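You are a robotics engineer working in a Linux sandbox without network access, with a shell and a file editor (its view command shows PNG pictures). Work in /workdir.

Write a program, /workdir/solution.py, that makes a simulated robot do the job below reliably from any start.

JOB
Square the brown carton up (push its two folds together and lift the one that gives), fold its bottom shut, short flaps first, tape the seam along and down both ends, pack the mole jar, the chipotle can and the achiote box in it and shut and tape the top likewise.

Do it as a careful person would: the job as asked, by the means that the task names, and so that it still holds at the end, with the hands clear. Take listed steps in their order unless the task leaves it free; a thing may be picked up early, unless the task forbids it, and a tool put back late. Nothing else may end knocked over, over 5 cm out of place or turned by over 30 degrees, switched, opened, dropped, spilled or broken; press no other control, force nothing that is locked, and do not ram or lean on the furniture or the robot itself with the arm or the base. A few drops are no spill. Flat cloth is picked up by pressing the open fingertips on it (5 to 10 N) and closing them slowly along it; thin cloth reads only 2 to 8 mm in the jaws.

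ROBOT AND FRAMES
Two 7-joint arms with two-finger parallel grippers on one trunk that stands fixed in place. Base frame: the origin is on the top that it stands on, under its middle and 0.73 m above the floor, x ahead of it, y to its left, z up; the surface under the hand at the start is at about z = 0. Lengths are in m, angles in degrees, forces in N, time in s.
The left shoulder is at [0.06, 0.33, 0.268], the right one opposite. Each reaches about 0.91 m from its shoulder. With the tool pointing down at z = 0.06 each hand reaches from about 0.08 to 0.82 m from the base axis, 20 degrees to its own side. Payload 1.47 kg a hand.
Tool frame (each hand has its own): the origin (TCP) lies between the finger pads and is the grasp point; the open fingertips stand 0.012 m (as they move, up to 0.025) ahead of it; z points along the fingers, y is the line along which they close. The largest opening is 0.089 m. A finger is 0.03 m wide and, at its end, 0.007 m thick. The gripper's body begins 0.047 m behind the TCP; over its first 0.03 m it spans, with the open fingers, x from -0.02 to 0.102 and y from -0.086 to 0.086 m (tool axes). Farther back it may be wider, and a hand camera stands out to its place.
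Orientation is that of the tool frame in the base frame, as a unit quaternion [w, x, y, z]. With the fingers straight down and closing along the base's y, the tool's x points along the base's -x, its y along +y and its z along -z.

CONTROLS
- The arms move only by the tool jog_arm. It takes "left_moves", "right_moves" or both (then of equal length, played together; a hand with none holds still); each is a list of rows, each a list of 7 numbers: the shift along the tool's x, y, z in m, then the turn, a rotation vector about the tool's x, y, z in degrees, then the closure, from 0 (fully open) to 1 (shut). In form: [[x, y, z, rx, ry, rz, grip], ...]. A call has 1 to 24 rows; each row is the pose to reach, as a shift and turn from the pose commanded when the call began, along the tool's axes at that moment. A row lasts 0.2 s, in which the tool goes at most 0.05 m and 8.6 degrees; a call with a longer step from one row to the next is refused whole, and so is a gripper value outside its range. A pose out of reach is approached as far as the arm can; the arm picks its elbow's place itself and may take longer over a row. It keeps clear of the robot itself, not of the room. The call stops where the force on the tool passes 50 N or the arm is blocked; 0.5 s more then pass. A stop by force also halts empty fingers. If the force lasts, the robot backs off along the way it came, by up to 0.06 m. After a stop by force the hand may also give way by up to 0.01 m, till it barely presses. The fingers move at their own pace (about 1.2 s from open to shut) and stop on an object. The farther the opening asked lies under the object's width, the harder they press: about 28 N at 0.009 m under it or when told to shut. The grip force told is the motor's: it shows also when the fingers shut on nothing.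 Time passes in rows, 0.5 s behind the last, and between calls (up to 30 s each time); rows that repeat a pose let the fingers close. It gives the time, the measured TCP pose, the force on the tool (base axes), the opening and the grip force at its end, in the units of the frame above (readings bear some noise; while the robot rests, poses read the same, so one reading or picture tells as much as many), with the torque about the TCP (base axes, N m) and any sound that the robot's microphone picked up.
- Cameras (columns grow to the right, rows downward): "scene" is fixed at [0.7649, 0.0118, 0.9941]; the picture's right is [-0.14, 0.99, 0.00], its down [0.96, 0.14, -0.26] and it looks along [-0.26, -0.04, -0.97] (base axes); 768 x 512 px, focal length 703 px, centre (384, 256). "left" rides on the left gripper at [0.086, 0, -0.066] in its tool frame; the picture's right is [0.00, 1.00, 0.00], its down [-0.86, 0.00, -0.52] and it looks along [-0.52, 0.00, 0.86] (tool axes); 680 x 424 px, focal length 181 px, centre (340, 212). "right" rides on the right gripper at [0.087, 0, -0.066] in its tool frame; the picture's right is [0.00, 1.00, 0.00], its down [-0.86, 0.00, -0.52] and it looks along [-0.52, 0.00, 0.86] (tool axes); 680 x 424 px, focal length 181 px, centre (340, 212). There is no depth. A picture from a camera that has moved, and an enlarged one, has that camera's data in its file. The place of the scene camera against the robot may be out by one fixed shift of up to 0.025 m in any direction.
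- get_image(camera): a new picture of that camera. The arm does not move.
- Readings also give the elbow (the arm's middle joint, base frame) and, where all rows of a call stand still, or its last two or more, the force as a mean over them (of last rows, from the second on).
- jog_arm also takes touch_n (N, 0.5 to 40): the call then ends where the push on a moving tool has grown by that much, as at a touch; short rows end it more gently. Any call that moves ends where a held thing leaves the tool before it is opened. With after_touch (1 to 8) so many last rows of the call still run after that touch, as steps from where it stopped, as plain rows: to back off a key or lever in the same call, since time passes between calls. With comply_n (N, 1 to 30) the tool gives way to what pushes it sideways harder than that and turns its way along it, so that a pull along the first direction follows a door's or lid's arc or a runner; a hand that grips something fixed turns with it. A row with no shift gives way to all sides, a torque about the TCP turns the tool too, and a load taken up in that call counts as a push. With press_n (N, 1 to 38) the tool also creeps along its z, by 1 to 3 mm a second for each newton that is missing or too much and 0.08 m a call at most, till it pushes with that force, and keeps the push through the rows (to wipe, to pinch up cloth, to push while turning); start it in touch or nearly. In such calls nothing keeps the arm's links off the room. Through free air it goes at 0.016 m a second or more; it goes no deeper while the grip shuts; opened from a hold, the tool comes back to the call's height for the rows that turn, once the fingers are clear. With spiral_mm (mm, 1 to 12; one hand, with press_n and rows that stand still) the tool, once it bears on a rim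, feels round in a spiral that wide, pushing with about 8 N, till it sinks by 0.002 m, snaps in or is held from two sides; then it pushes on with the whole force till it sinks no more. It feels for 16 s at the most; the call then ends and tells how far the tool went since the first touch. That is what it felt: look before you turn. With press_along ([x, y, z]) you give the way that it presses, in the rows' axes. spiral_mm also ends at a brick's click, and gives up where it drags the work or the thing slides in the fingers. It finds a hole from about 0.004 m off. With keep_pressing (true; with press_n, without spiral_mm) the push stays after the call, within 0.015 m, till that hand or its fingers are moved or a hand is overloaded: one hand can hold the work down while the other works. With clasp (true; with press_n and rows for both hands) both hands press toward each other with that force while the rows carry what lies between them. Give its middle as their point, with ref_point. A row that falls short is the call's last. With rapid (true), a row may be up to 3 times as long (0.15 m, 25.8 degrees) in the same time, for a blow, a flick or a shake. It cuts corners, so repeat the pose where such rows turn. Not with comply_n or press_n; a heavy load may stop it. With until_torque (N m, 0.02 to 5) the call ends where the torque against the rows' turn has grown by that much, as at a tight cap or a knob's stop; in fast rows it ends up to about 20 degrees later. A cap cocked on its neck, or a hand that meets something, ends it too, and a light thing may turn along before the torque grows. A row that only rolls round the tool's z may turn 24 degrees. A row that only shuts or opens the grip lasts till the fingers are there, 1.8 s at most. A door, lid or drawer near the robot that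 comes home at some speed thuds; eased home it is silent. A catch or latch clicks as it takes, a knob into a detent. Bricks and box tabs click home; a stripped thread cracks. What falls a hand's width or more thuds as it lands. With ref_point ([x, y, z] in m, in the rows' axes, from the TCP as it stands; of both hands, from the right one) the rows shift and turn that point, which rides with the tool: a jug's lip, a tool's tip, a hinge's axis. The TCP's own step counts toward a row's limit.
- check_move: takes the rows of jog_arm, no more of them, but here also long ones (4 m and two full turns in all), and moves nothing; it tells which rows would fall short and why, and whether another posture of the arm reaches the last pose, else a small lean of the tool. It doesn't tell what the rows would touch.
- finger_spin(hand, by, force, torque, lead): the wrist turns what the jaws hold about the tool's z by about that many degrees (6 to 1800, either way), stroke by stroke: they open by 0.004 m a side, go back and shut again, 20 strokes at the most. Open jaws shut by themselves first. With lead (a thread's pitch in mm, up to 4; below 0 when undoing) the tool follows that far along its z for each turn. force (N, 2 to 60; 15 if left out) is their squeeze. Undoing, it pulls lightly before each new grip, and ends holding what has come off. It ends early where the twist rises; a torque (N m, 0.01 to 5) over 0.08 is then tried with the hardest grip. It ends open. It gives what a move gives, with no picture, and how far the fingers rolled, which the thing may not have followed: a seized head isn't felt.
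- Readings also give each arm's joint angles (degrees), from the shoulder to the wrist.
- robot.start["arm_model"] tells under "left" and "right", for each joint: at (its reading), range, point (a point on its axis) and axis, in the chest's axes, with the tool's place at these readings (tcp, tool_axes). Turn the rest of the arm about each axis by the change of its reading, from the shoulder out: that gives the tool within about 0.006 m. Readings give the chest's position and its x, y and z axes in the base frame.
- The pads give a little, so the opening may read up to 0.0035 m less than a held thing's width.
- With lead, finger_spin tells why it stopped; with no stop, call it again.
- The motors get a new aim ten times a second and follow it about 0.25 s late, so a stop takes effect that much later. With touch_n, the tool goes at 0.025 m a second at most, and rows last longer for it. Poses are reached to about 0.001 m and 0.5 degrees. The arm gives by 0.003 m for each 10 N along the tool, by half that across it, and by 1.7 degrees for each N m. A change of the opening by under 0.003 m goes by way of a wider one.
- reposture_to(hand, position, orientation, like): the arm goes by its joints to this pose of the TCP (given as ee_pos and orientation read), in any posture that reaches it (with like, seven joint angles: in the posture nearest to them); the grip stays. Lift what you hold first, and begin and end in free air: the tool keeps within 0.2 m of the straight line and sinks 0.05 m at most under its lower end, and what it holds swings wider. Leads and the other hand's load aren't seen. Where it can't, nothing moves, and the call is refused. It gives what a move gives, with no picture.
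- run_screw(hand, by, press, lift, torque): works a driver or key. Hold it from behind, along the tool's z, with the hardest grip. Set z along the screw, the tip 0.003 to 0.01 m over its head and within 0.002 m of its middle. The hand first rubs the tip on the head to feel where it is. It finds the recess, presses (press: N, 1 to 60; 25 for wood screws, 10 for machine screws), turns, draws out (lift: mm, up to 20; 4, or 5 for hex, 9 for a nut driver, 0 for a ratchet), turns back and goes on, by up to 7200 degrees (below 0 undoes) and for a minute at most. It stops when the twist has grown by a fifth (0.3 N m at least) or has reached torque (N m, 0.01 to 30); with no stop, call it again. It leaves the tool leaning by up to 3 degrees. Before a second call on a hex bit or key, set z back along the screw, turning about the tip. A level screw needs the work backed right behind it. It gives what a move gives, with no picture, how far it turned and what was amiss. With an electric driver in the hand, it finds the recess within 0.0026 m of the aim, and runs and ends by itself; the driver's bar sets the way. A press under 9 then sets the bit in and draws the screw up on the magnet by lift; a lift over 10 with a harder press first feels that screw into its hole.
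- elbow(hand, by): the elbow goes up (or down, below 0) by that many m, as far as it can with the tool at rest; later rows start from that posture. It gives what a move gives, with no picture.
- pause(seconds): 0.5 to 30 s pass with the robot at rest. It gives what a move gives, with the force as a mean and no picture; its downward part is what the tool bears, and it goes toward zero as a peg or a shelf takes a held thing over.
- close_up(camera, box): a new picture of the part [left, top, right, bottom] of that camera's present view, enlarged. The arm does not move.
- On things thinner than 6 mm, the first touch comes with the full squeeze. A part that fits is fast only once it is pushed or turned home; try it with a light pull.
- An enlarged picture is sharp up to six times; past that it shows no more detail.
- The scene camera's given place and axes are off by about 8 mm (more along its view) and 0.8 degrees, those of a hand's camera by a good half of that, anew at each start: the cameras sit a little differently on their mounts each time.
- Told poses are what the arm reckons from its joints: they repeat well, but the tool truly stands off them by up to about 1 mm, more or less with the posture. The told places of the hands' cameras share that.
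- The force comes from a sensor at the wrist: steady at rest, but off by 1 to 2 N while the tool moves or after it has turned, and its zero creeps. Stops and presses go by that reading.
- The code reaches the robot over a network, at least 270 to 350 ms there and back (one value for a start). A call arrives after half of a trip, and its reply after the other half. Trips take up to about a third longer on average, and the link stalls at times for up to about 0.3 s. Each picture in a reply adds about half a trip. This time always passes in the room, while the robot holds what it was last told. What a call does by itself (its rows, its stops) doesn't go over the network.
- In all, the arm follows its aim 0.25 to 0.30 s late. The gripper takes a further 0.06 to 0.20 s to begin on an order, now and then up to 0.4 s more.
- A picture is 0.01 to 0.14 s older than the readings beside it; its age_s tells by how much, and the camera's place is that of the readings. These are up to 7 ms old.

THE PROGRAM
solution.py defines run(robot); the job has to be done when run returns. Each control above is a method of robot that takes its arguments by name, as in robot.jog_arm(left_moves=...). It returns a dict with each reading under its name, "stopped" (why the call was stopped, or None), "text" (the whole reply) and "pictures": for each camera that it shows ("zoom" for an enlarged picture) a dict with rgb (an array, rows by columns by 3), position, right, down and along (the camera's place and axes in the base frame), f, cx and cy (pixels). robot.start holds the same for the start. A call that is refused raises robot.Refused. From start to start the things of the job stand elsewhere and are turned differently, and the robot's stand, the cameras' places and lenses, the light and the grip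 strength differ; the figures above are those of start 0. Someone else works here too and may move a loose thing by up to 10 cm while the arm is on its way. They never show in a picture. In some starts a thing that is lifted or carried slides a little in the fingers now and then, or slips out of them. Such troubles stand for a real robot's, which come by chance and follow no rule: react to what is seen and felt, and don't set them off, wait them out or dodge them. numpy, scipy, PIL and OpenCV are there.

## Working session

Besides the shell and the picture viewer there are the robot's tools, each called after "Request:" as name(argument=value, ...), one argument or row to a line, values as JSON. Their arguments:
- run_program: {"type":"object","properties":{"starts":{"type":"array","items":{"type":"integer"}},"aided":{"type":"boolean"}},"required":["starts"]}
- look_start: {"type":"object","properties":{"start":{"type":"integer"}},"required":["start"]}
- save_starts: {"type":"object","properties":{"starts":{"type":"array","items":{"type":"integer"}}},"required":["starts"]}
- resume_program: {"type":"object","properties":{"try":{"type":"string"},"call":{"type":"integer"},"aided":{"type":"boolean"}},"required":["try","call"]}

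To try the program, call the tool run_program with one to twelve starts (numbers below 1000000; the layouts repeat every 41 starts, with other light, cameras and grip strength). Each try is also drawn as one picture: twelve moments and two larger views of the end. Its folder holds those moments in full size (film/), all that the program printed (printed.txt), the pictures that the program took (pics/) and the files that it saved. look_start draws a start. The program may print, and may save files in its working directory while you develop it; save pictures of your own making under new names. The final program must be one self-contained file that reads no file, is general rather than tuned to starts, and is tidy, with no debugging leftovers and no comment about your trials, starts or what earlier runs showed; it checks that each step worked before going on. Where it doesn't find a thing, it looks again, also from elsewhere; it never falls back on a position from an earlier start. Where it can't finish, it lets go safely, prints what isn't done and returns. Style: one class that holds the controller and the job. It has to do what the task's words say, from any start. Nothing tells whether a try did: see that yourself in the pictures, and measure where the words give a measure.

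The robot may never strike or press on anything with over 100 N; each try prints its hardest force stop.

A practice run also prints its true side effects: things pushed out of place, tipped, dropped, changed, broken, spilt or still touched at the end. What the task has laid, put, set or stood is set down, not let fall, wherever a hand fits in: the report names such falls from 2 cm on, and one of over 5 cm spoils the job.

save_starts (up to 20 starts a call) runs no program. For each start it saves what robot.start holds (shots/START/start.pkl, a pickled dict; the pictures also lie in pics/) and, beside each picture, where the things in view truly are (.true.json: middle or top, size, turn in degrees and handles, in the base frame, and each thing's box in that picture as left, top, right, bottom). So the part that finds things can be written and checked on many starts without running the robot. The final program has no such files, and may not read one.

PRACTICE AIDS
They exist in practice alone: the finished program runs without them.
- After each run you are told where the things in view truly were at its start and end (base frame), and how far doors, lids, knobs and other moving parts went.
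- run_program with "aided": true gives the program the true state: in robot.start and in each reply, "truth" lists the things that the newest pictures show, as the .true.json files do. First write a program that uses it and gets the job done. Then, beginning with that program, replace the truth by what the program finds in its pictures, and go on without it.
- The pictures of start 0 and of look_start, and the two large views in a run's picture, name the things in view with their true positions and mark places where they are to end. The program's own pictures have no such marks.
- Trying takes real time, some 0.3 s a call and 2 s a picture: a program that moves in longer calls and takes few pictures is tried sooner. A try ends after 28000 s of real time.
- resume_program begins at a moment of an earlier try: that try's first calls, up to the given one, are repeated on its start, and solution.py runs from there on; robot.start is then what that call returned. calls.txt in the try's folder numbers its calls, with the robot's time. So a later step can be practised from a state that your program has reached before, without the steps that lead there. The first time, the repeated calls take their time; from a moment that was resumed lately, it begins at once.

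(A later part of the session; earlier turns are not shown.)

```bash
cd /workdir && cat >> dev/common.py <<'EOF'
def sideview(b,h,cam,P,half=.05):
    best=None
    for yaw in (-40,0,40):
      for pitch in (-25,0,25):
        for spin in range(0,360,45):
            Rc=frame(P-cam,UP if abs(unit(P-cam)[2])<.9 else X)@rot(UP,spin)@rot(X,yaw)@rot(Y,pitch); R=Rc@rot(Y,31.1); w=(cam-R@V(.086,0,-.066),R,1.)
            gap=b.hand_gap(h,[w]); tool=hand_balls(1.)
            gap=min(gap,gap_to_balls(w[0]+tool[:,:3]@R.T,tool[:,3],*b.standing(OTHER[h]))-.01)
            if gap>.012:
                m=b.plan(h,[w],b.standing(OTHER[h]),30)[0]-abs(yaw)/200-abs(pitch)/200
                if best is None or m>best[0]: best=m,w
    b.reach(h,[best[1]]); b.peek(h,P,half)
EOF
cat dev/common.py > exp.py; cat >> exp.py <<'EOF'
def run(robot):
    b=Dev(robot,state=('021_start27','mid'))
    c=V(.561,-.0165,0); u=rot(UP,82)@X; a=np.cross(u,UP)
    b.things['carton']=[block(c+.095*UP,rot(UP,82),(.25,.18,.19))]
    b.shift('left',V(0,.05,.06)); gft(b,'left off',u)
    p,R=b.measured('right'); P=p+R@ROLLER; print((P-c)@u,P[2]); Q=c-.11*u+.195*UP
    sideview(b,'left',Q-.12*a+.02*u+.01*UP,Q,.04); b.mark('view')
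    def g(ds,dz): b.shift('right',ds*u+dz*UP,step=.005); gft(b,'%.3f %.3f'%(ds,dz),u)
    g(-.006,0); g(0,.004); b.peek('left',Q,.04); g(.01,0); g(.01,0); b.peek('left',Q,.04); b.show(); g(0,.005); g(.01,0); g(.01,0); b.peek('left',Q,.04); b.show()
EOF
python3 build.py exp.py; python3 dev/mock.py 27 021_start27 mid 2>&1| grep -E "reach|Error|Trouble"
```

```text
reach left 0.95 [  51.    6.   -5.  130. -142.   43.   21.]
```

Request:
resume_program(
  try="021_start27",
  call=138,
  aided=true,
)

```text
start 27: the program ran to its end; ended at 280 s after 19 calls; force stops 0; side effects: tape gun is still touched; picture: runs/022_start27/film.png
truly, at the start (base frame, m): mole jar middle [0.476, 0.28, 0.038], turned -104.0 degrees; brown carton inside top [0.575, -0.16, 0.089], turned 90.0 degrees; chipotle can middle [0.389, 0.319, 0.027], turned -122.0 degrees; achiote box middle [0.302, 0.358, 0.019], turned -110.0 degrees; carton leaflet middle [0.22, -0.075, 0.133], turned 90.0 degrees; brown carton left top flap middle [0.44, -0.195, 0.009], turned to 0.0 degrees (shut 90.0, open 0.0); brown carton front top flap middle [0.436, -0.16, 0.002], turned to 0.0 degrees (shut 90.0, open 0.0); brown carton back top flap middle [0.436, 0.01, 0.012], turned to 0.0 degrees (shut 90.0, open 0.0); brown carton left wall middle [0.53, -0.195, 0.009], turned to 2.0 degrees (shut 90.0, open 0.0); aluminum tray middle [0.389, 0.319, 0.007], turned -114.0 degrees; brown carton back wall middle [0.53, 0.01, 0.012], turned to 178.0 degrees (shut 90.0, open 0.0); brown carton left bottom flap middle [0.62, -0.195, 0.009], turned to 0.0 degrees (shut 90.0, open 0.0); brown carton front bottom flap middle [0.624, -0.16, 0.002], turned to 0.0 degrees (shut 90.0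, open 0.0); brown carton back bottom flap middle [0.624, 0.01, 0.012], turned to 0.0 degrees (shut 90.0, open 0.0); red tape gun middle [0.511, -0.415, 0.029], turned -180.0 degrees
truly, at the end (base frame, m): brown carton middle [0.654, -0.028, 0.137], turned 81.0 degrees; mole jar middle [0.476, 0.28, 0.038], turned -104.0 degrees; brown carton inside top [0.568, -0.014, 0.181], turned 81.0 degrees; chipotle can middle [0.389, 0.319, 0.027], turned -122.0 degrees; achiote box middle [0.302, 0.358, 0.019], turned -110.0 degrees; red tape gun middle [0.521, -0.201, 0.306], turned 80.0 degrees; brown carton left bottom flap middle [0.557, -0.089, 0.182], turned to 91.3 degrees (shut 90.0, open 0.0); brown carton back bottom flap middle [0.526, -0.002, 0.187], turned to 90.2 degrees (shut 90.0, open 0.0); brown carton front bottom flap middle [0.611, -0.021, 0.187], turned to 90.2 degrees (shut 90.0, open 0.0); brown carton back wall middle [0.483, 0.004, 0.137], turned to 91.7 degrees (shut 90.0, open 0.0); brown carton left wall middle [0.549, -0.132, 0.137], turned to 88.3 degrees (shut 90.0, open 0.0); brown carton right bottom flap middle [0.58, 0.066, 0.183], turned to 90.1 degrees (shut 90.0, open 0.0); brown carton right wall middle [0.587, 0.109, 0.137], turned to 88.3 degrees (shut 90.0, open 0.0); brown carton back top flap middle [0.483, 0.004, 0.043], turned to -0.7 degrees (shut 90.0, open 0.0); brown carton front top flap middle [0.653, -0.027, 0.043], turned to 1.5 degrees (shut 90.0, open 0.0); brown carton right top flap middle [0.588, 0.109, 0.047], turned to -0.0 degrees (shut 90.0, open 0.0)
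truly, parts that move: brown carton left top flap turns from 90 (shut) to 0 (open) degrees: 0 at the start, 0 to 0 on the way, 0 at the end; brown carton front top flap turns from 90 (shut) to 0 (open) degrees: 0 at the start, 0 to 3.7 on the way, 1.5 at the end; brown carton back top flap turns from 90 (shut) to 0 (open) degrees: 0 at the start, -3.4 to 0 on the way, -0.7 at the end; brown carton left wall turns from 90 (shut) to 0 (open) degrees: 2 at the start, 2 to 89 on the way, 88.3 at the end; brown carton back wall turns from 90 (shut) to 0 (open) degrees: 178 at the start, 91 to 178 on the way, 91.7 at the end; brown carton left bottom flap turns from 90 (shut) to 0 (open) degrees: 0 at the start, 0 to 91.5 on the way, 91.3 at the end; brown carton front bottom flap turns from 90 (shut) to 0 (open) degrees: 0 at the start, 0 to 90.3 on the way, 90.2 at the end; brown carton back bottom flap turns from 90 (shut) to 0 (open) degrees: 0 at the start, 0 to 90.3 on the way, 90.2 at the end
halt ['left'] True in row 2 (left hand): the held thing left the tool; the commanded pose is now the measured o
left off R(-0.6 -0.1 1.7) M0.02 w22.1 L(1.4 0.4 1.6)
-0.10506151810385955 0.2035683329051272
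reach left 0.95 [  44.    6.    3.  130. -142.   43.   20.]
swing left [ 34.   7. -11. 108.  41.  57.  93.] [ 33.5   9.2  -9.8 110.2  43.4  53.1  89.3] stopped (left hand): the held thing left the tool; the commanded pose is now the measured one
MARK view 145 t=268
-0.006 0.000 R(0.4 -0.6 0.7) M-0.01 w22.1 L(-0.1 -0.4 0.1)
0.000 0.004 R(0.3 0.4 0.0) M-0.09 w22.1 L(-0.3 -0.7 0.0)
0.010 0.000 R(-0.3 -0.3 -0.4) M-0.09 w22.1 L(-0.0 -0.3 0.3)
0.010 0.000 R(-0.2 0.2 0.2) M-0.09 w22.1 L(-0.0 -0.1 -0.1)
 wall [88.3] Bb=90 Fb=90 Ft=2 Lb=91 Rb=90 [0.568, -0.014, 0.181] 81.0 F [-0.1  0.  -0.1] [ 0.2 -0.2 -3.9]
0.000 0.005 R(-0.2 0.2 0.1) M-0.09 w22.1 L(-0.1 -0.4 0.1)
0.010 0.000 R(-0.3 -0.2 -0.6) M-0.09 w22.1 L(-0.2 -0.2 -0.1)
0.010 0.000 R(-0.2 -0.2 -0.1) M-0.08 w22.1 L(-0.3 -0.4 -0.1)
 wall [88.3] Bb=90 Fb=90 Ft=2 Lb=91 Rb=90 [0.568, -0.014, 0.181] 81.0 F [-0.4 -0.2 -0.1] [-0.2 -0.2 -4.2]
```

```bash
cd /workdir && ./last.sh 2 600 zoom
```

```text
157 280.0 s get_image
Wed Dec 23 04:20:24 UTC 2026
```

View /tmp/m.png

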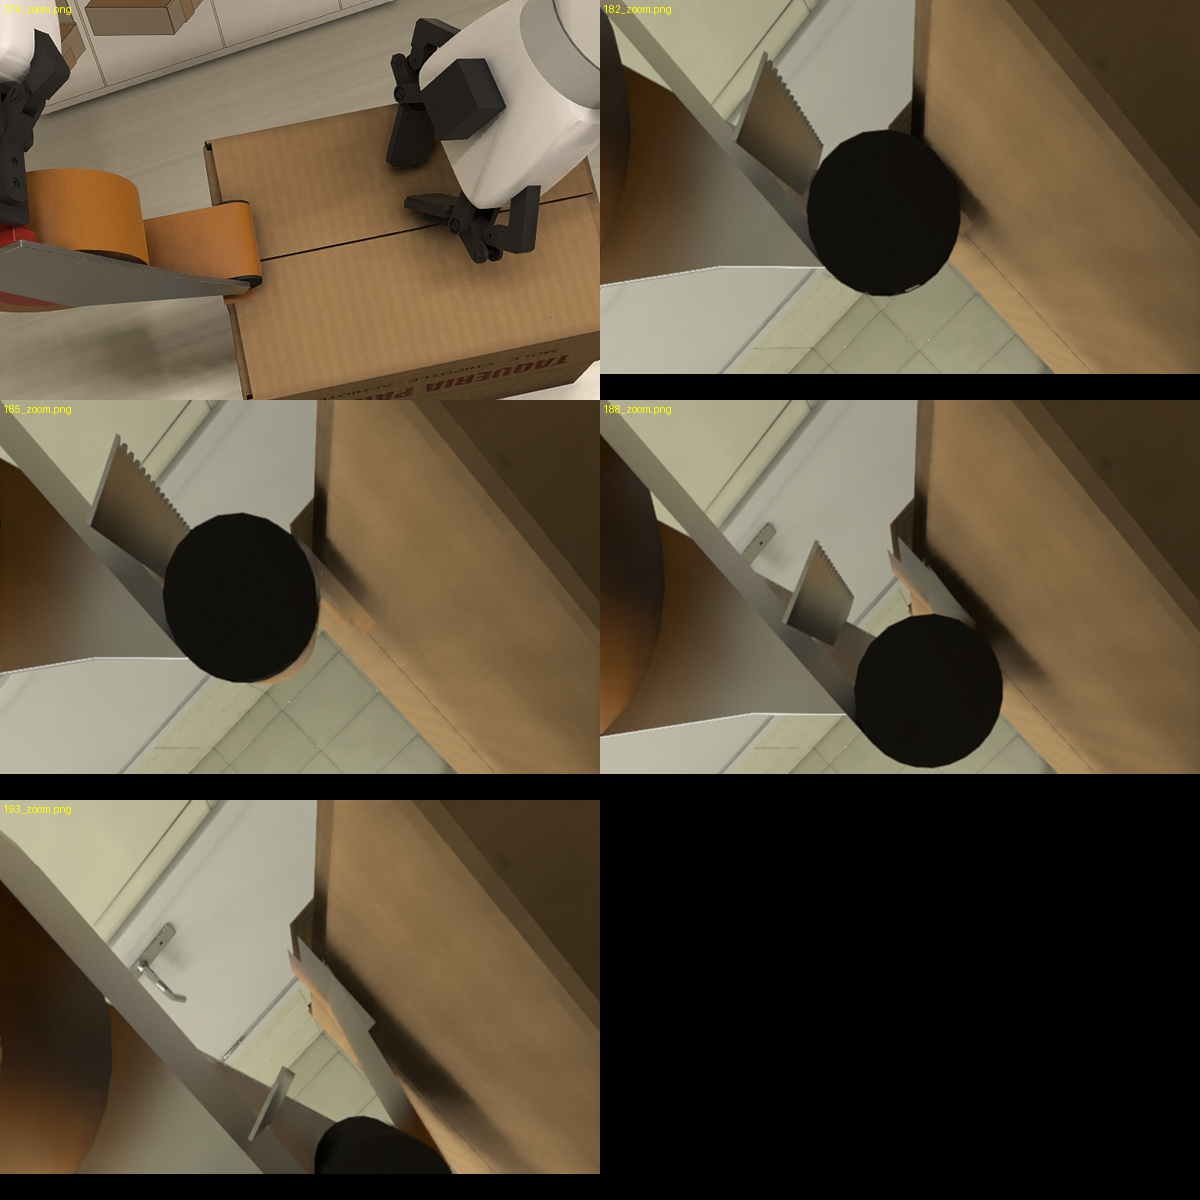

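```bash
cd /workdir
cat dev/common.py > exp.py; cat >> exp.py <<'EOF'
def run(robot):
    b=Dev(robot,state=('022_start27','view'))
    c=V(.568,-.0115,0); u=rot(UP,81)@X; a=np.cross(u,UP)
    def g(s,z,t,**k): b.move({'right':[gunpose(c,u,s,z,t)]},step=.005,**k); gft(b,'%.3f %.3f %d'%(s,z,t),u)
    g(-.105,.206,-30); g(-.095,.206,-30); g(-.095,.202,-30); g(-.08,.202,-30); g(-.06,.202,-30); b.show()
    g(-.04,.2005,-30); g(-.02,.2005,-30); b.show()
    g(0,.198,-30); g(.02,.198,-30); b.show(); b.peek('left',c-.05*u+.19*UP,.07)
    g(.06,.2005,-30); g(.1,.2005,-20); b.show(); b.peek('scene',c+.19*UP,.12); b.mark('end')
EOF
python3 build.py exp.py
```

```text
(no output)
```

Request:
resume_program(
  try="022_start27",
  call=145,
  aided=true,
)

```text
start 27: the program ran to its end; ended at 290 s after 17 calls; force stops 0; side effects: tape gun is still touched; tape gun does not stay where it was left; picture: runs/023_start27/film.png
truly, at the start (base frame, m): mole jar middle [0.476, 0.28, 0.038], turned -104.0 degrees; brown carton inside top [0.575, -0.16, 0.089], turned 90.0 degrees; chipotle can middle [0.389, 0.319, 0.027], turned -122.0 degrees; achiote box middle [0.302, 0.358, 0.019], turned -110.0 degrees; carton leaflet middle [0.22, -0.075, 0.133], turned 90.0 degrees; brown carton left top flap middle [0.44, -0.195, 0.009], turned to 0.0 degrees (shut 90.0, open 0.0); brown carton front top flap middle [0.436, -0.16, 0.002], turned to 0.0 degrees (shut 90.0, open 0.0); brown carton back top flap middle [0.436, 0.01, 0.012], turned to 0.0 degrees (shut 90.0, open 0.0); brown carton left wall middle [0.53, -0.195, 0.009], turned to 2.0 degrees (shut 90.0, open 0.0); aluminum tray middle [0.389, 0.319, 0.007], turned -114.0 degrees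; brown carton back wall middle [0.53, 0.01, 0.012], turned to 178.0 degrees (shut 90.0, open 0.0); brown carton left bottom flap middle [0.62, -0.195, 0.009], turned to 0.0 degrees (shut 90.0, open 0.0); brown carton front bottom flap middle [0.624, -0.16, 0.002], turned to 0.0 degrees (shut 90.0, open 0.0); brown carton back bottom flap middle [0.624, 0.01, 0.012], turned to 0.0 degrees (shut 90.0, open 0.0); red tape gun middle [0.511, -0.415, 0.029], turned -180.0 degrees
truly, at the end (base frame, m): brown carton middle [0.655, -0.028, 0.136], turned 81.0 degrees; mole jar middle [0.476, 0.28, 0.038], turned -104.0 degrees; brown carton inside top [0.57, -0.014, 0.181], turned 81.0 degrees; chipotle can middle [0.389, 0.319, 0.027], turned -122.0 degrees; achiote box middle [0.302, 0.358, 0.019], turned -110.0 degrees; red tape gun middle [0.561, -0.112, 0.314], turned 82.0 degrees; brown carton back bottom flap middle [0.527, -0.003, 0.187], turned to 90.3 degrees (shut 90.0, open 0.0); brown carton left bottom flap middle [0.559, -0.09, 0.182], turned to 91.3 degrees (shut 90.0, open 0.0); brown carton front bottom flap middle [0.613, -0.021, 0.187], turned to 90.3 degrees (shut 90.0, open 0.0); brown carton back wall middle [0.484, 0.004, 0.136], turned to 91.7 degrees (shut 90.0, open 0.0); brown carton right bottom flap middle [0.581, 0.066, 0.183], turned to 90.1 degrees (shut 90.0, open 0.0); brown carton left wall middle [0.551, -0.132, 0.136], turned to 88.3 degrees (shut 90.0, open 0.0); brown carton right wall middle [0.589, 0.109, 0.136], turned to 88.3 degrees (shut 90.0, open 0.0); brown carton front top flap middle [0.653, -0.027, 0.043], turned to 2.4 degrees (shut 90.0, open 0.0); carton leaflet middle [0.22, -0.075, 0.133], turned 90.0 degrees
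truly, parts that move: brown carton left top flap turns from 90 (shut) to 0 (open) degrees: 0 at the start, 0 to 0 on the way, 0 at the end; brown carton front top flap turns from 90 (shut) to 0 (open) degrees: 0 at the start, 0 to 2.4 on the way, 2.4 at the end; brown carton back top flap turns from 90 (shut) to 0 (open) degrees: 0 at the start, 0 to 0 on the way, 0 at the end; brown carton left wall turns from 90 (shut) to 0 (open) degrees: 2 at the start, 2 to 88.3 on the way, 88.3 at the end; brown carton back wall turns from 90 (shut) to 0 (open) degrees: 178 at the start, 91.7 to 178 on the way, 91.7 at the end; brown carton left bottom flap turns from 90 (shut) to 0 (open) degrees: 0 at the start, 0 to 91.5 on the way, 91.3 at the end; brown carton front bottom flap turns from 90 (shut) to 0 (open) degrees: 0 at the start, 0 to 90.3 on the way, 90.3 at the end; brown carton back bottom flap turns from 90 (shut) to 0 (open) degrees: 0 at the start, 0 to 90.3 on the way, 90.3 at the end
-0.105 0.206 -30 R(0.6 -0.3 -0.1) M-0.09 w22.1 L(-0.1 -0.2 0.0)
-0.095 0.206 -30 R(0.5 -0.3 -0.3) M-0.09 w22.1 L(-0.2 -0.3 0.1)
-0.095 0.202 -30 R(-0.1 -0.2 -0.2) M-0.09 w22.1 L(0.1 -0.2 0.1)
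-0.080 0.202 -30 R(0.2 -0.0 -0.4) M-0.10 w22.1 L(-0.2 -0.3 0.4)
-0.060 0.202 -30 R(0.1 0.2 -0.4) M-0.10 w22.1 L(0.1 -0.3 0.3)
 wall [88.3] Bb=90 Fb=90 Ft=2 Lb=91 Rb=90 [0.568, -0.014, 0.181] 81.0 F [-0.3  0.1  0.3] [ 0.2  0.1 -4.5]
-0.040 0.201 -30 R(-0.2 0.2 0.1) M-0.09 w22.1 L(-0.0 -0.3 0.1)
-0.020 0.201 -30 R(-0.0 -0.2 0.3) M-0.09 w22.1 L(-0.5 -0.0 0.1)
 wall [88.3] Bb=90 Fb=90 Ft=2 Lb=91 Rb=90 [0.568, -0.014, 0.181] 81.0 F [-0.1 -0.5  0.1] [-0.2  0.  -3.8]
0.000 0.198 -30 R(-9.8 0.3 2.0) M-0.94 w22.1 L(9.8 -0.6 -2.4) heard: snap
0.020 0.198 -30 R(-18.8 0.9 11.1) M-1.15 w24.4 L(15.1 -2.5 1.0) heard: rip
 wall [88.3] Bb=90 Fb=90 Ft=2 Lb=91 Rb=90 [0.568, -0.014, 0.181] 81.0 F [-0.1 15.3  1. ] [ -2.  -18.7   7. ]
halt ['right'] True 
0.060 0.201 -30 R(-22.1 0.9 16.7) M-1.21 w26.8 L(19.2 -2.0 0.1) heard: rip
halt ['right'] True 
0.100 0.201 -20 R(-21.9 1.1 16.7) M-1.19 w26.8 L(19.0 -2.0 0.3)
 wall [88.3] Bb=90 Fb=90 Ft=2 Lb=91 Rb=90 [0.57, -0.014, 0.181] 81.0 F [ 1.  19.1  0.3] [ -2.3 -21.8  12.6]
MARK end 162 t=288
```

```bash
cd /workdir && ./last.sh 2 700 zoom 2
```

```text
162 289.5 s close_up
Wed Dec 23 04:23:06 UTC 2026
```

View /tmp/m.png

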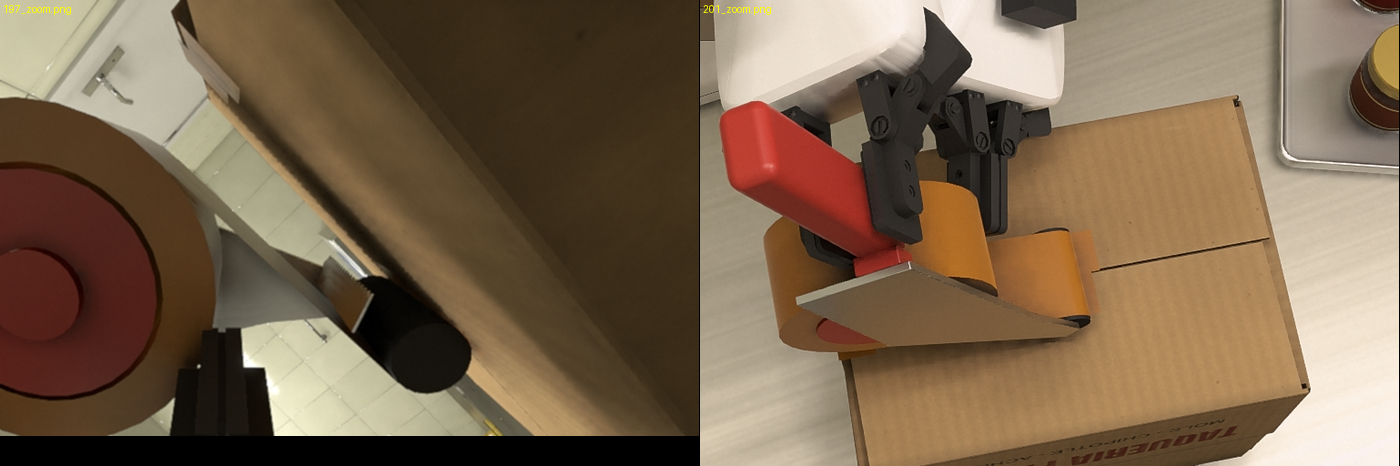

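```bash
cd /workdir && cat dev/common.py > exp.py; cat >> exp.py <<'EOF'
def run(robot):
    b=Dev(robot,state=('022_start27','view'))
    c=V(.568,-.0115,0); u=rot(UP,81)@X; a=np.cross(u,UP)
    b.shift('left',V(-.03,.0,0)); b.shift('left',V(0,.36,0))
    def g(s,z,t,**k): b.move({'right':[gunpose(c,u,s,z,t)]},step=.005,**k); gft(b,'%.3f %.3f %d'%(s,z,t),u)
    g(-.105,.204,-30); g(-.1,.204,-15); b.mark('go'); g(-.1,.197,-15)
    for s in (-.09,-.07,-.04): g(s,.197,-15)
    b.show()
    for s in (-.02,0,.02): g(s,.195,-15)
    b.show()
    for s in (.06,.1): g(s,.197,-15)
    b.show(); b.peek('scene',c+.19*UP,.12); b.mark('end')
EOF
python3 build.py exp.py
```

```text
(no output)
```

Request:
resume_program(
  try="022_start27",
  call=145,
  aided=true,
)

```text
start 27: the program ran to its end; ended at 298 s after 17 calls; force stops 0; side effects: tape gun is still touched; picture: runs/024_start27/film.png
truly, at the start (base frame, m): mole jar middle [0.476, 0.28, 0.038], turned -104.0 degrees; brown carton inside top [0.575, -0.16, 0.089], turned 90.0 degrees; chipotle can middle [0.389, 0.319, 0.027], turned -122.0 degrees; achiote box middle [0.302, 0.358, 0.019], turned -110.0 degrees; carton leaflet middle [0.22, -0.075, 0.133], turned 90.0 degrees; brown carton left top flap middle [0.44, -0.195, 0.009], turned to 0.0 degrees (shut 90.0, open 0.0); brown carton front top flap middle [0.436, -0.16, 0.002], turned to 0.0 degrees (shut 90.0, open 0.0); brown carton back top flap middle [0.436, 0.01, 0.012], turned to 0.0 degrees (shut 90.0, open 0.0); brown carton left wall middle [0.53, -0.195, 0.009], turned to 2.0 degrees (shut 90.0, open 0.0); aluminum tray middle [0.389, 0.319, 0.007], turned -114.0 degrees; brown carton back wall middle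 [0.53, 0.01, 0.012], turned to 178.0 degrees (shut 90.0, open 0.0); brown carton left bottom flap middle [0.62, -0.195, 0.009], turned to 0.0 degrees (shut 90.0, open 0.0); brown carton front bottom flap middle [0.624, -0.16, 0.002], turned to 0.0 degrees (shut 90.0, open 0.0); brown carton back bottom flap middle [0.624, 0.01, 0.012], turned to 0.0 degrees (shut 90.0, open 0.0); red tape gun middle [0.511, -0.415, 0.029], turned -180.0 degrees
truly, at the end (base frame, m): brown carton middle [0.654, -0.027, 0.136], turned 81.0 degrees; mole jar middle [0.476, 0.28, 0.038], turned -104.0 degrees; brown carton inside top [0.568, -0.014, 0.181], turned 81.0 degrees; chipotle can middle [0.389, 0.319, 0.027], turned -122.0 degrees; achiote box middle [0.302, 0.358, 0.019], turned -110.0 degrees; red tape gun middle [0.571, 0.004, 0.322], turned 83.0 degrees; brown carton back bottom flap middle [0.525, -0.002, 0.187], turned to 90.2 degrees (shut 90.0, open 0.0); brown carton front bottom flap middle [0.611, -0.021, 0.187], turned to 90.2 degrees (shut 90.0, open 0.0); brown carton right bottom flap middle [0.579, 0.066, 0.183], turned to 90.1 degrees (shut 90.0, open 0.0); brown carton left bottom flap middle [0.557, -0.089, 0.182], turned to 91.3 degrees (shut 90.0, open 0.0); brown carton right wall middle [0.587, 0.109, 0.136], turned to 88.3 degrees (shut 90.0, open 0.0); brown carton back wall middle [0.483, 0.004, 0.137], turned to 91.7 degrees (shut 90.0, open 0.0); aluminum tray middle [0.389, 0.319, 0.007], turned -114.0 degrees; brown carton left wall middle [0.549, -0.132, 0.137], turned to 88.3 degrees (shut 90.0, open 0.0); dial middle [0.36, 0.61, 0.218], turned to 0.0 degrees (shut 0.0, open 355.0); kitchen timer middle [0.36, 0.61, 0.187], turned 80.0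 degrees
truly, parts that move: brown carton left top flap turns from 90 (shut) to 0 (open) degrees: 0 at the start, 0 to 0 on the way, 0 at the end; brown carton front top flap turns from 90 (shut) to 0 (open) degrees: 0 at the start, 0 to 1.5 on the way, 1.5 at the end; brown carton back top flap turns from 90 (shut) to 0 (open) degrees: 0 at the start, 0 to 0 on the way, 0 at the end; brown carton left wall turns from 90 (shut) to 0 (open) degrees: 2 at the start, 2 to 88.3 on the way, 88.3 at the end; brown carton back wall turns from 90 (shut) to 0 (open) degrees: 178 at the start, 91.7 to 178 on the way, 91.7 at the end; brown carton left bottom flap turns from 90 (shut) to 0 (open) degrees: 0 at the start, 0 to 91.3 on the way, 91.3 at the end; brown carton front bottom flap turns from 90 (shut) to 0 (open) degrees: 0 at the start, 0 to 90.3 on the way, 90.2 at the end; brown carton back bottom flap turns from 90 (shut) to 0 (open) degrees: 0 at the start, 0 to 90.2 on the way, 90.2 at the end
-0.105 0.204 -30 R(-0.1 0.0 -0.1) M-0.09 w22.1 L(-0.3 -0.2 0.0)
-0.100 0.204 -15 R(0.3 -0.2 0.0) M-0.02 w22.1 L(-0.3 -0.1 0.0)
MARK go 149 t=278
-0.100 0.197 -15 R(-0.0 -0.1 0.3) M-0.01 w22.1 L(-0.3 -0.4 0.1)
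-0.090 0.197 -15 R(0.2 -0.3 -0.3) M-0.01 w22.1 L(-0.1 -0.3 -0.1)
-0.070 0.197 -15 R(0.3 -0.2 -0.1) M-0.01 w22.1 L(-0.6 -0.4 -0.3)
-0.040 0.197 -15 R(0.3 0.2 -0.1) M-0.01 w22.1 L(-0.5 -0.5 -0.1)
 wall [88.3] Bb=90 Fb=90 Lb=91 Rb=90 [0.568, -0.014, 0.181] 81.0 F [-0.6 -0.4 -0.1] [ 0.3  0.3 -4.2]
-0.020 0.195 -15 R(0.1 -0.1 0.3) M0.00 w22.1 L(-0.2 -0.5 0.1)
0.000 0.195 -15 R(-0.4 -0.0 0.3) M-0.01 w22.1 L(-0.6 -0.5 0.1) heard: snap
0.020 0.195 -15 R(-0.2 -0.6 0.2) M-0.01 w22.1 L(-0.5 -0.3 -0.2)
 wall [88.3] Bb=90 Fb=90 Lb=91 Rb=90 [0.568, -0.014, 0.181] 81.0 F [-0.4 -0.4 -0.2] [-0.6 -0.1 -3.9]
halt ['right'] True 
0.060 0.197 -15 R(-0.0 -0.1 0.3) M-0.00 w22.1 L(-0.2 -0.4 0.0)
0.100 0.197 -15 R(-1.3 -0.1 8.8) M0.54 w22.1 L(0.0 -0.5 -0.2) heard: rip
 wall [88.3] Bb=90 Fb=90 Lb=91 Rb=90 [0.568, -0.014, 0.181] 81.0 F [-0.5  0.1 -0.2] [-0.3 -1.3  4.7]
MARK end 162 t=297
```

```bash
cd /workdir && ./last.sh 1 700 zoom 1
```

```text
162 297.8 s close_up
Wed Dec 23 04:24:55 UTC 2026
```

View /tmp/m.png

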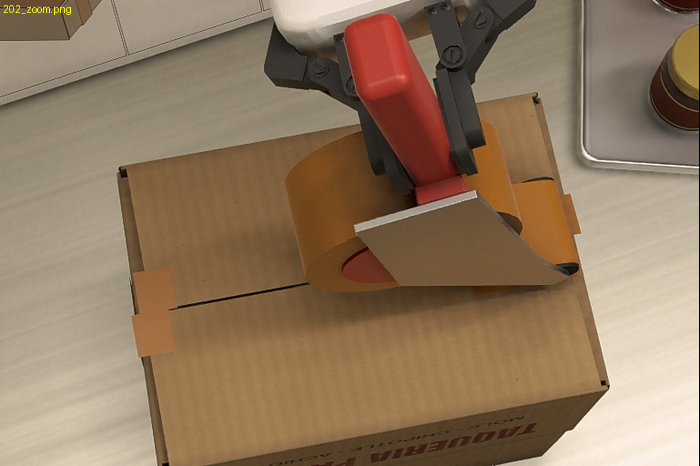

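```bash
cd /workdir && python3 - <<'EOF'
import sys; sys.path.insert(0,'dev')
from lib import *
for run in ('021','024'):
  L=readlog('runs/%s_start27'%run)
  for i,(n,k,o) in enumerate(L):
    if n=='jog_arm':
        T={t['name'].replace('brown carton ',''):t for t in o.get('truth',[])}
        if 'left wall' not in T: continue
        u=rot(UP,T['inside']['yaw'])@V(1,0,0); a=np.cross(u,UP); w=np.array(T['left wall']['centre'])
        R=q2R(o['right_orientation']); p=np.array(o['right_ee_pos']); P=p+R@V(-.188,-.034,.008)
        g=T.get('red tape gun',{}).get('handles',[[0,0,0]])[0]
        print(i,'s%.1f lat%.1f z%.1f'%(1e3*(P-w)@u,1e3*(P-w)@a,1e3*P[2]),w,(R.T@(g-p)).round(3),o['right_wrist_force'],'rip' in o['text'],o['right_joint angles'] if i%8==0 else '')
EOF
```

```text
1 s-39.2 lat-6.7 z135.3 [ 0.528 -0.202  0.136] [0.044 0.001 0.008] [0.2, -0.1, -4.1] True 
3 s-15.2 lat-7.3 z135.2 [ 0.529 -0.202  0.136] [0.044 0.    0.008] [0.1, 0.4, -4.2] True 
4 s-12.0 lat-6.9 z134.1 [ 0.529 -0.202  0.137] [0.044 0.001 0.007] [-0.2, -2.5, -4.9] True 
5 s-10.5 lat-7.8 z134.2 [ 0.531 -0.201  0.137] [0.044 0.    0.007] [-0.6, -4.8, -3.8] True 
7 s-10.6 lat-9.6 z143.7 [ 0.532 -0.201  0.137] [0.043 0.    0.008] [-0.8, -3.2, -4.4] True 
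8 s-10.5 lat-9.8 z153.6 [ 0.532 -0.201  0.137] [0.044 0.    0.007] [-1.3, -2.9, -4.1] True [24.5, -30.5, 0.4, 157.7, -130.8, 49.3, 141.6]
9 s-10.6 lat-9.7 z164.1 [ 0.532 -0.201  0.137] [ 0.044 -0.     0.007] [-1.2, -2.9, -4.3] True 
10 s-10.4 lat-10.2 z172.8 [ 0.532 -0.201  0.137] [ 0.043 -0.     0.007] [-1.1, -3.4, -4.4] True 
11 s-9.9 lat-9.3 z183.8 [ 0.532 -0.201  0.137] [0.043 0.    0.007] [-1.2, -3.3, -4.5] True 
13 s-8.2 lat-10.7 z195.3 [ 0.532 -0.201  0.136] [0.044 0.    0.007] [-0.1, -0.2, -3.0] True 
14 s-7.5 lat-8.2 z197.5 [ 0.532 -0.201  0.136] [0.044 0.001 0.007] [-0.3, -3.4, -1.9] True 
15 s-7.4 lat-7.3 z197.6 [ 0.535 -0.198  0.136] [0.044 0.001 0.007] [-2.4, -10.0, 3.8] True 
16 s-1.1 lat-6.9 z201.8 [ 0.539 -0.195  0.136] [0.043 0.    0.007] [-1.6, -11.8, 7.1] True [37.6, -43.9, -26.9, 163.8, -144.5, 50.4, 163.3]
17 s10.5 lat-8.6 z204.5 [ 0.539 -0.195  0.136] [0.044 0.    0.008] [-1.9, -11.3, 9.6] True 
18 s11.5 lat-5.8 z204.3 [ 0.539 -0.183  0.136] [0.044 0.001 0.008] [-3.1, -13.5, 10.6] True 
19 s11.4 lat-5.1 z203.9 [ 0.541 -0.158  0.136] [0.044 0.    0.009] [-1.3, -10.0, 9.1] True 
20 s10.8 lat-4.6 z203.9 [ 0.544 -0.137  0.136] [0.045 0.    0.008] [-1.7, -9.9, 9.1] True 
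1 s10.5 lat-10.8 z203.8 [ 0.549 -0.132  0.137] [0.045 0.001 0.009] [-0.3, 0.7, -3.2] True 
2 s10.5 lat-10.6 z203.8 [ 0.549 -0.132  0.137] [0.045 0.001 0.009] [-0.2, 0.0, -3.3] True 
3 s18.6 lat4.3 z212.7 [ 0.549 -0.132  0.137] [0.045 0.001 0.009] [0.0, -0.1, -4.2] True 
4 s23.8 lat3.9 z213.3 [ 0.549 -0.132  0.137] [0.045 0.001 0.009] [-0.2, 0.3, -4.1] True 
5 s23.1 lat3.4 z205.9 [ 0.549 -0.132  0.137] [0.045 0.    0.008] [-0.1, 0.0, -3.8] True 
6 s32.8 lat3.8 z206.7 [ 0.549 -0.132  0.137] [0.045 0.001 0.009] [-0.3, 0.2, -4.4] True 
7 s54.0 lat4.1 z206.8 [ 0.549 -0.132  0.137] [0.045 0.001 0.009] [-0.2, 0.3, -4.2] True 
8 s83.3 lat3.8 z206.8 [ 0.549 -0.132  0.137] [0.045 0.001 0.009] [0.3, 0.3, -4.2] True [50.9, -16.3, -10.8, 142.0, -119.3, 60.8, 149.0]
10 s103.5 lat3.9 z205.3 [ 0.549 -0.132  0.137] [0.044 0.001 0.009] [-0.1, 0.1, -3.8] True 
11 s123.5 lat4.3 z205.6 [ 0.549 -0.132  0.137] [0.045 0.    0.009] [-0.1, -0.4, -3.8] True 
12 s143.8 lat4.5 z206.2 [ 0.549 -0.132  0.137] [0.044 0.    0.009] [-0.6, -0.1, -3.9] True 
14 s183.3 lat4.1 z209.3 [ 0.549 -0.132  0.137] [0.044 0.001 0.009] [-0.1, 0.0, -3.8] True 
15 s226.0 lat1.1 z203.1 [ 0.549 -0.132  0.137] [0.045 0.    0.009] [-0.3, -1.3, 4.7] True 
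```

```bash
cd /workdir && python3 - <<'EOF'
s=open('src/c_motion.py').read()
s=s.replace('''            if astray or self.reply["stopped"]:
''','''            if self.reply["stopped"]:
                self.settle()
            if astray or self.reply["stopped"]:
''')
s=s.replace('''    def go(self, hand''','''    def settle(self):
        """After a stop, both hands are commanded to stay where they are."""
        self.aim = {h: (*self.measured(h), self.aim[h][2]) for h in HANDS}

    def go(self, hand''')
s=s.replace('''                self.aim[hand] = (*self.measured(hand), self.aim[hand][2])
                if np.abs''','''                self.aim[hand] = (*self.measured(hand), self.aim[hand][2])
                if self.reply["stopped"]:
                    self.settle()
                if np.abs''')
open('src/c_motion.py','w').write(s)
s=open('dev/common.py').read().replace("ROLLER=V(-.188,-.034,.008)","ROLLER=V(-.191,-.033,.008)")
open('dev/common.py','w').write(s)
EOF
cat dev/common.py > exp.py; cat >> exp.py <<'EOF'
def run(robot):
    b=Dev(robot,state=('021_start27','corner'))
    u=rot(UP,82)@X; a=np.cross(u,UP); c=V(.532,-.201,0)+.122*u
    def g(s,z,t,**k): b.move({'right':[gunpose(c,u,s,z,t,-.004)]},step=.005,**k); gft(b,'%.3f %.3f %d'%(s,z,t),u)
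    g(-.128,.2,-30)
    for s in (-.12,-.115,-.11,-.105,-.1,-.09,-.08,-.07,-.06,-.05,-.04,-.03,-.02): g(s,.1985,-25)
    b.show()
    for i in range(2): b.shift('left',V(0,.06,.05))
    b.shift('left',V(0,.15,.0))
    for s in (0,.04,.08,.11): g(s,.1985,-25)
    b.show(); b.peek('scene',c+.19*UP,.12); b.mark('end')
EOF
python3 build.py exp.py
```

```text
(no output)
```

Request:
resume_program(
  try="021_start27",
  call=128,
  aided=true,
)

```text
start 27: the program ran to its end; ended at 279 s after 25 calls; force stops 0; side effects: tape gun is still touched; picture: runs/025_start27/film.png
truly, at the start (base frame, m): mole jar middle [0.476, 0.28, 0.038], turned -104.0 degrees; brown carton inside top [0.575, -0.16, 0.089], turned 90.0 degrees; chipotle can middle [0.389, 0.319, 0.027], turned -122.0 degrees; achiote box middle [0.302, 0.358, 0.019], turned -110.0 degrees; carton leaflet middle [0.22, -0.075, 0.133], turned 90.0 degrees; brown carton left top flap middle [0.44, -0.195, 0.009], turned to 0.0 degrees (shut 90.0, open 0.0); brown carton front top flap middle [0.436, -0.16, 0.002], turned to 0.0 degrees (shut 90.0, open 0.0); brown carton back top flap middle [0.436, 0.01, 0.012], turned to 0.0 degrees (shut 90.0, open 0.0); brown carton left wall middle [0.53, -0.195, 0.009], turned to 2.0 degrees (shut 90.0, open 0.0); aluminum tray middle [0.389, 0.319, 0.007], turned -114.0 degrees; brown carton back wall middle [0.53, 0.01, 0.012], turned to 178.0 degrees (shut 90.0, open 0.0); brown carton left bottom flap middle [0.62, -0.195, 0.009], turned to 0.0 degrees (shut 90.0, open 0.0); brown carton front bottom flap middle [0.624, -0.16, 0.002], turned to 0.0 degrees (shut 90.0, open 0.0); brown carton back bottom flap middle [0.624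, 0.01, 0.012], turned to 0.0 degrees (shut 90.0, open 0.0); red tape gun middle [0.511, -0.415, 0.029], turned -180.0 degrees
truly, at the end (base frame, m): brown carton middle [0.635, -0.088, 0.138], turned 83.0 degrees; mole jar middle [0.476, 0.28, 0.038], turned -104.0 degrees; brown carton inside top [0.549, -0.076, 0.182], turned 83.0 degrees; chipotle can middle [0.389, 0.319, 0.027], turned -122.0 degrees; achiote box middle [0.302, 0.358, 0.019], turned -110.0 degrees; red tape gun middle [0.545, -0.076, 0.307], turned 83.0 degrees; brown carton back bottom flap middle [0.506, -0.064, 0.188], turned to 90.2 degrees (shut 90.0, open 0.0); brown carton front bottom flap middle [0.592, -0.082, 0.188], turned to 90.3 degrees (shut 90.0, open 0.0); brown carton left bottom flap middle [0.54, -0.151, 0.184], turned to 91.3 degrees (shut 90.0, open 0.0); brown carton right bottom flap middle [0.558, 0.005, 0.184], turned to 90.0 degrees (shut 90.0, open 0.0); brown carton back wall middle [0.463, -0.059, 0.138], turned to 92.3 degrees (shut 90.0, open 0.0); brown carton right wall middle [0.565, 0.047, 0.136], turned to 87.7 degrees (shut 90.0, open 0.0); brown carton left wall middle [0.533, -0.194, 0.139], turned to 87.7 degrees (shut 90.0, open 0.0); brown carton right top flap middle [0.565, 0.046, 0.046], turned to -0.0 degrees (shut 90.0, open 0.0); aluminum tray middle [0.389, 0.319, 0.007], turned -114.0 degrees; brown carton back top flap middle [0.463, -0.06, 0.044], turned to 0.1 degrees (shut 90.0, open 0.0)
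truly, parts that move: brown carton left top flap turns from 90 (shut) to 0 (open) degrees: 0 at the start, 0 to 0 on the way, 0 at the end; brown carton front top flap turns from 90 (shut) to 0 (open) degrees: 0 at the start, 0 to 3.6 on the way, 0.7 at the end; brown carton back top flap turns from 90 (shut) to 0 (open) degrees: 0 at the start, -3.1 to 0.1 on the way, 0.1 at the end; brown carton left wall turns from 90 (shut) to 0 (open) degrees: 2 at the start, 2 to 89 on the way, 87.7 at the end; brown carton back wall turns from 90 (shut) to 0 (open) degrees: 178 at the start, 91 to 178 on the way, 92.3 at the end; brown carton left bottom flap turns from 90 (shut) to 0 (open) degrees: 0 at the start, 0 to 91.3 on the way, 91.3 at the end; brown carton front bottom flap turns from 90 (shut) to 0 (open) degrees: 0 at the start, 0 to 90.3 on the way, 90.3 at the end; brown carton back bottom flap turns from 90 (shut) to 0 (open) degrees: 0 at the start, 0 to 90.3 on the way, 90.2 at the end
-0.128 0.200 -30 R(0.4 -0.5 -0.2) M-0.08 w22.1 L(-0.8 -1.0 14.8)
-0.120 0.199 -25 R(0.0 0.2 2.7) M0.23 w22.1 L(-1.1 -0.6 14.4)
-0.115 0.199 -25 R(-0.4 0.3 3.4) M0.24 w22.1 L(-0.7 -0.7 14.7)
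-0.110 0.199 -25 R(-0.1 0.5 3.6) M0.29 w22.1 L(-1.0 -0.7 14.7)
-0.105 0.199 -25 R(-4.9 -0.2 6.3) M-0.24 w22.1 L(-1.0 -0.7 14.8)
-0.100 0.199 -25 R(-8.7 -0.4 8.9) M-0.62 w22.1 L(-0.4 -0.8 14.5)
-0.090 0.199 -25 R(-12.9 0.3 12.4) M-1.04 w22.4 L(2.4 -1.1 14.5)
-0.080 0.199 -25 R(-1.6 -0.8 3.2) M0.01 w22.1 L(2.9 -1.1 14.2) heard: rip
-0.070 0.199 -25 R(-1.0 0.0 1.4) M-0.02 w22.1 L(3.1 -1.2 14.7)
-0.060 0.199 -25 R(-0.8 -0.7 1.9) M-0.01 w22.1 L(3.1 -1.0 14.4)
-0.050 0.199 -25 R(-1.5 -0.2 2.0) M-0.03 w22.1 L(3.1 -0.8 14.2) heard: rip
-0.040 0.199 -25 R(-1.5 0.2 2.0) M-0.04 w22.1 L(3.0 -0.7 14.3)
-0.030 0.199 -25 R(-1.1 0.3 2.3) M-0.02 w22.1 L(2.9 -0.7 14.5) heard: rip
-0.020 0.199 -25 R(-1.4 0.5 2.6) M-0.04 w22.1 L(3.0 -1.0 14.5)
 wall [87.7] Bb=90 Bt=-3 Fb=90 Ft=4 Lb=91 Rb=90 [0.551, -0.08, 0.181] 82.0 F [-0.6  3.1 14.5] [ 0.3 -1.5 -1.5]
halt ['left'] True in row 2 (left hand): the held thing left the tool; the commanded pose is now the measured o
0.000 0.199 -25 R(-0.7 0.1 2.8) M0.05 w22.1 L(0.1 -0.0 0.3)
0.040 0.199 -25 R(-1.4 -0.1 3.2) M0.10 w22.1 L(-0.2 -0.2 0.0) heard: rip, rip
0.080 0.199 -25 R(-1.6 0.0 4.2) M0.15 w22.1 L(-0.1 0.2 0.2) heard: rip
0.110 0.199 -25 R(-1.4 -0.2 4.6) M0.25 w22.1 L(0.1 -0.0 0.2) heard: rip
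 wall [87.7] Bb=90 Fb=90 Lb=91 Rb=90 [0.549, -0.076, 0.183] 83.0 F [0.  0.1 0.2] [-0.4 -1.4  0.5]
MARK end 153 t=277
```

```bash
cd /workdir
cat dev/common.py > exp.py; cat >> exp.py <<'EOF'
def run(robot):
    b=Dev(robot,state=('020_start27','ready'))
    c=V(.547,-.082,0); u=rot(UP,81.5)@X; a=np.cross(u,UP)
    def g(s,z,t,**k): b.move({'right':[gunpose(c,u,s,z,t)]},step=.005,**k); gft(b,'%.3f %.3f %d'%(s,z,t),u)
    b.shift('left',-.005*UP,step=.002)
    g(-.138,.135,0); g(-.125,.135,0); g(-.125,.178,0); b.show()
    g(-.14,.182,0); g(-.135,.21,0); g(-.106,.208,0); b.mark('hop'); g(-.106,.198,0)
    for s in (-.1,-.09,-.08,-.07,-.06,-.03): g(s,.198,0)
    b.show()
    for i in range(2): b.shift('left',V(0,.06,.05))
    b.shift('left',V(0,.15,.05))
    g(0,.198,15); g(.04,.197,45); b.show()
    P=c-.07*u+.1895*UP
    R=frame(-UP,-u)
    b.reach('left',[(P+.06*UP,R,1),(P+.02*UP,R,1)])
    b.go('left',P+.019*UP,step=.004); b.show('hold'); b.mark('hold')
    g(.08,.197,48); g(.112,.197,48); g(.12,.208,48); g(.142,.205,50); g(.145,.178,50); b.show(); g(.132,.178,50); g(.131,.16,50); g(.131,.135,50); b.show(); b.mark('down')
    b.peek('scene',c+.19*UP,.12)
    g(.134,.135,42); g(.136,.135,35); g(.138,.135,28); b.show()
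EOF
python3 build.py exp.py;  python3 dev/mock.py 27 020_start27 ready 2>&1| grep -E "reach|Error|Trouble|halt"
```

```text
reach left -0.6 [ 32.  56.  41.  36. -33.  95. -44.]
    b.reach('left',[(P+.06*UP,R,1),(P+.02*UP,R,1)])
  File "/workdir/solution.py", line 387, in reach
    raise Trouble(f"the {hand} arm has no room to work")
<run_path>.Trouble: the left arm has no room to work
```

```bash
cd /workdir && python3 - <<'EOF'
s=open('exp.py').read()
a=s.index("    P=c-.07*u"); e=s.index("    g(.08,.197,48)")
s=s[:a]+'''    rp=[gunpose(c,u,*w) for w in ((.04,.2,45),(.14,.2,50),(.135,.135,50),(.138,.135,28))]
    m,tr=b.follow('right',b.joints('right')[None],rp); C,r=b.body('right',tr[0],1); av=(C.reshape(-1,3),np.tile(r,len(C))); print(m,tr[0][[0,-3]].round())
    res=[]; b.load['left']=np.zeros((0,4))
    for s in (-.05,-.09):
      for lean,az in [(0,0)]+[(l,z) for l in (25,45) for z in range(0,360,45)]:
        d=-UP*cos(lean)-sin(lean)*(rot(UP,az)@X)
        for sp in (0,90,180,270):
            R=frame(d,rot(UP,sp)@X); P=c+s*u+(.1895+.01*sin(lean))*UP-R@V(0,0,TIP); t=hand_balls(1)
            if gap_to_balls(P+t[:,:3]@R.T,t[:,3],*av)<.01: continue
            res.append((b.plan('left',[(P+.04*UP,R,1),(P,R,1)],av,40)[0],s,lean,az,sp))
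    for x in sorted(res)[::-1][:8]: print('cand',x)
    return
'''+s[e:]
open('/tmp/e.py','w').write(s)
EOF
python3 build.py /tmp/e.py;  python3 dev/mock.py 27 020_start27 ready 2>&1| tail -10
```

```text
[1.] [[  37.   16.   22.  110. -108.   74.   82.]
 [  46.   41.   22.   87. -112.   83.   75.]]
cand (np.float64(-0.5643290589558281), -0.09, 25, 135, 0)
cand (np.float64(-0.5886580881547112), -0.09, 25, 135, 270)
cand (np.float64(-0.6680963545922627), -0.09, 45, 135, 180)
cand (np.float64(-0.7867423207189785), -0.09, 25, 135, 180)
cand (np.float64(-0.7948770664754348), -0.05, 25, 225, 270)
cand (np.float64(-0.7953712793811576), -0.09, 25, 180, 270)
cand (np.float64(-0.7961557302457715), -0.05, 25, 180, 180)
cand (np.float64(-0.7974550599029667), -0.09, 45, 135, 270)
```

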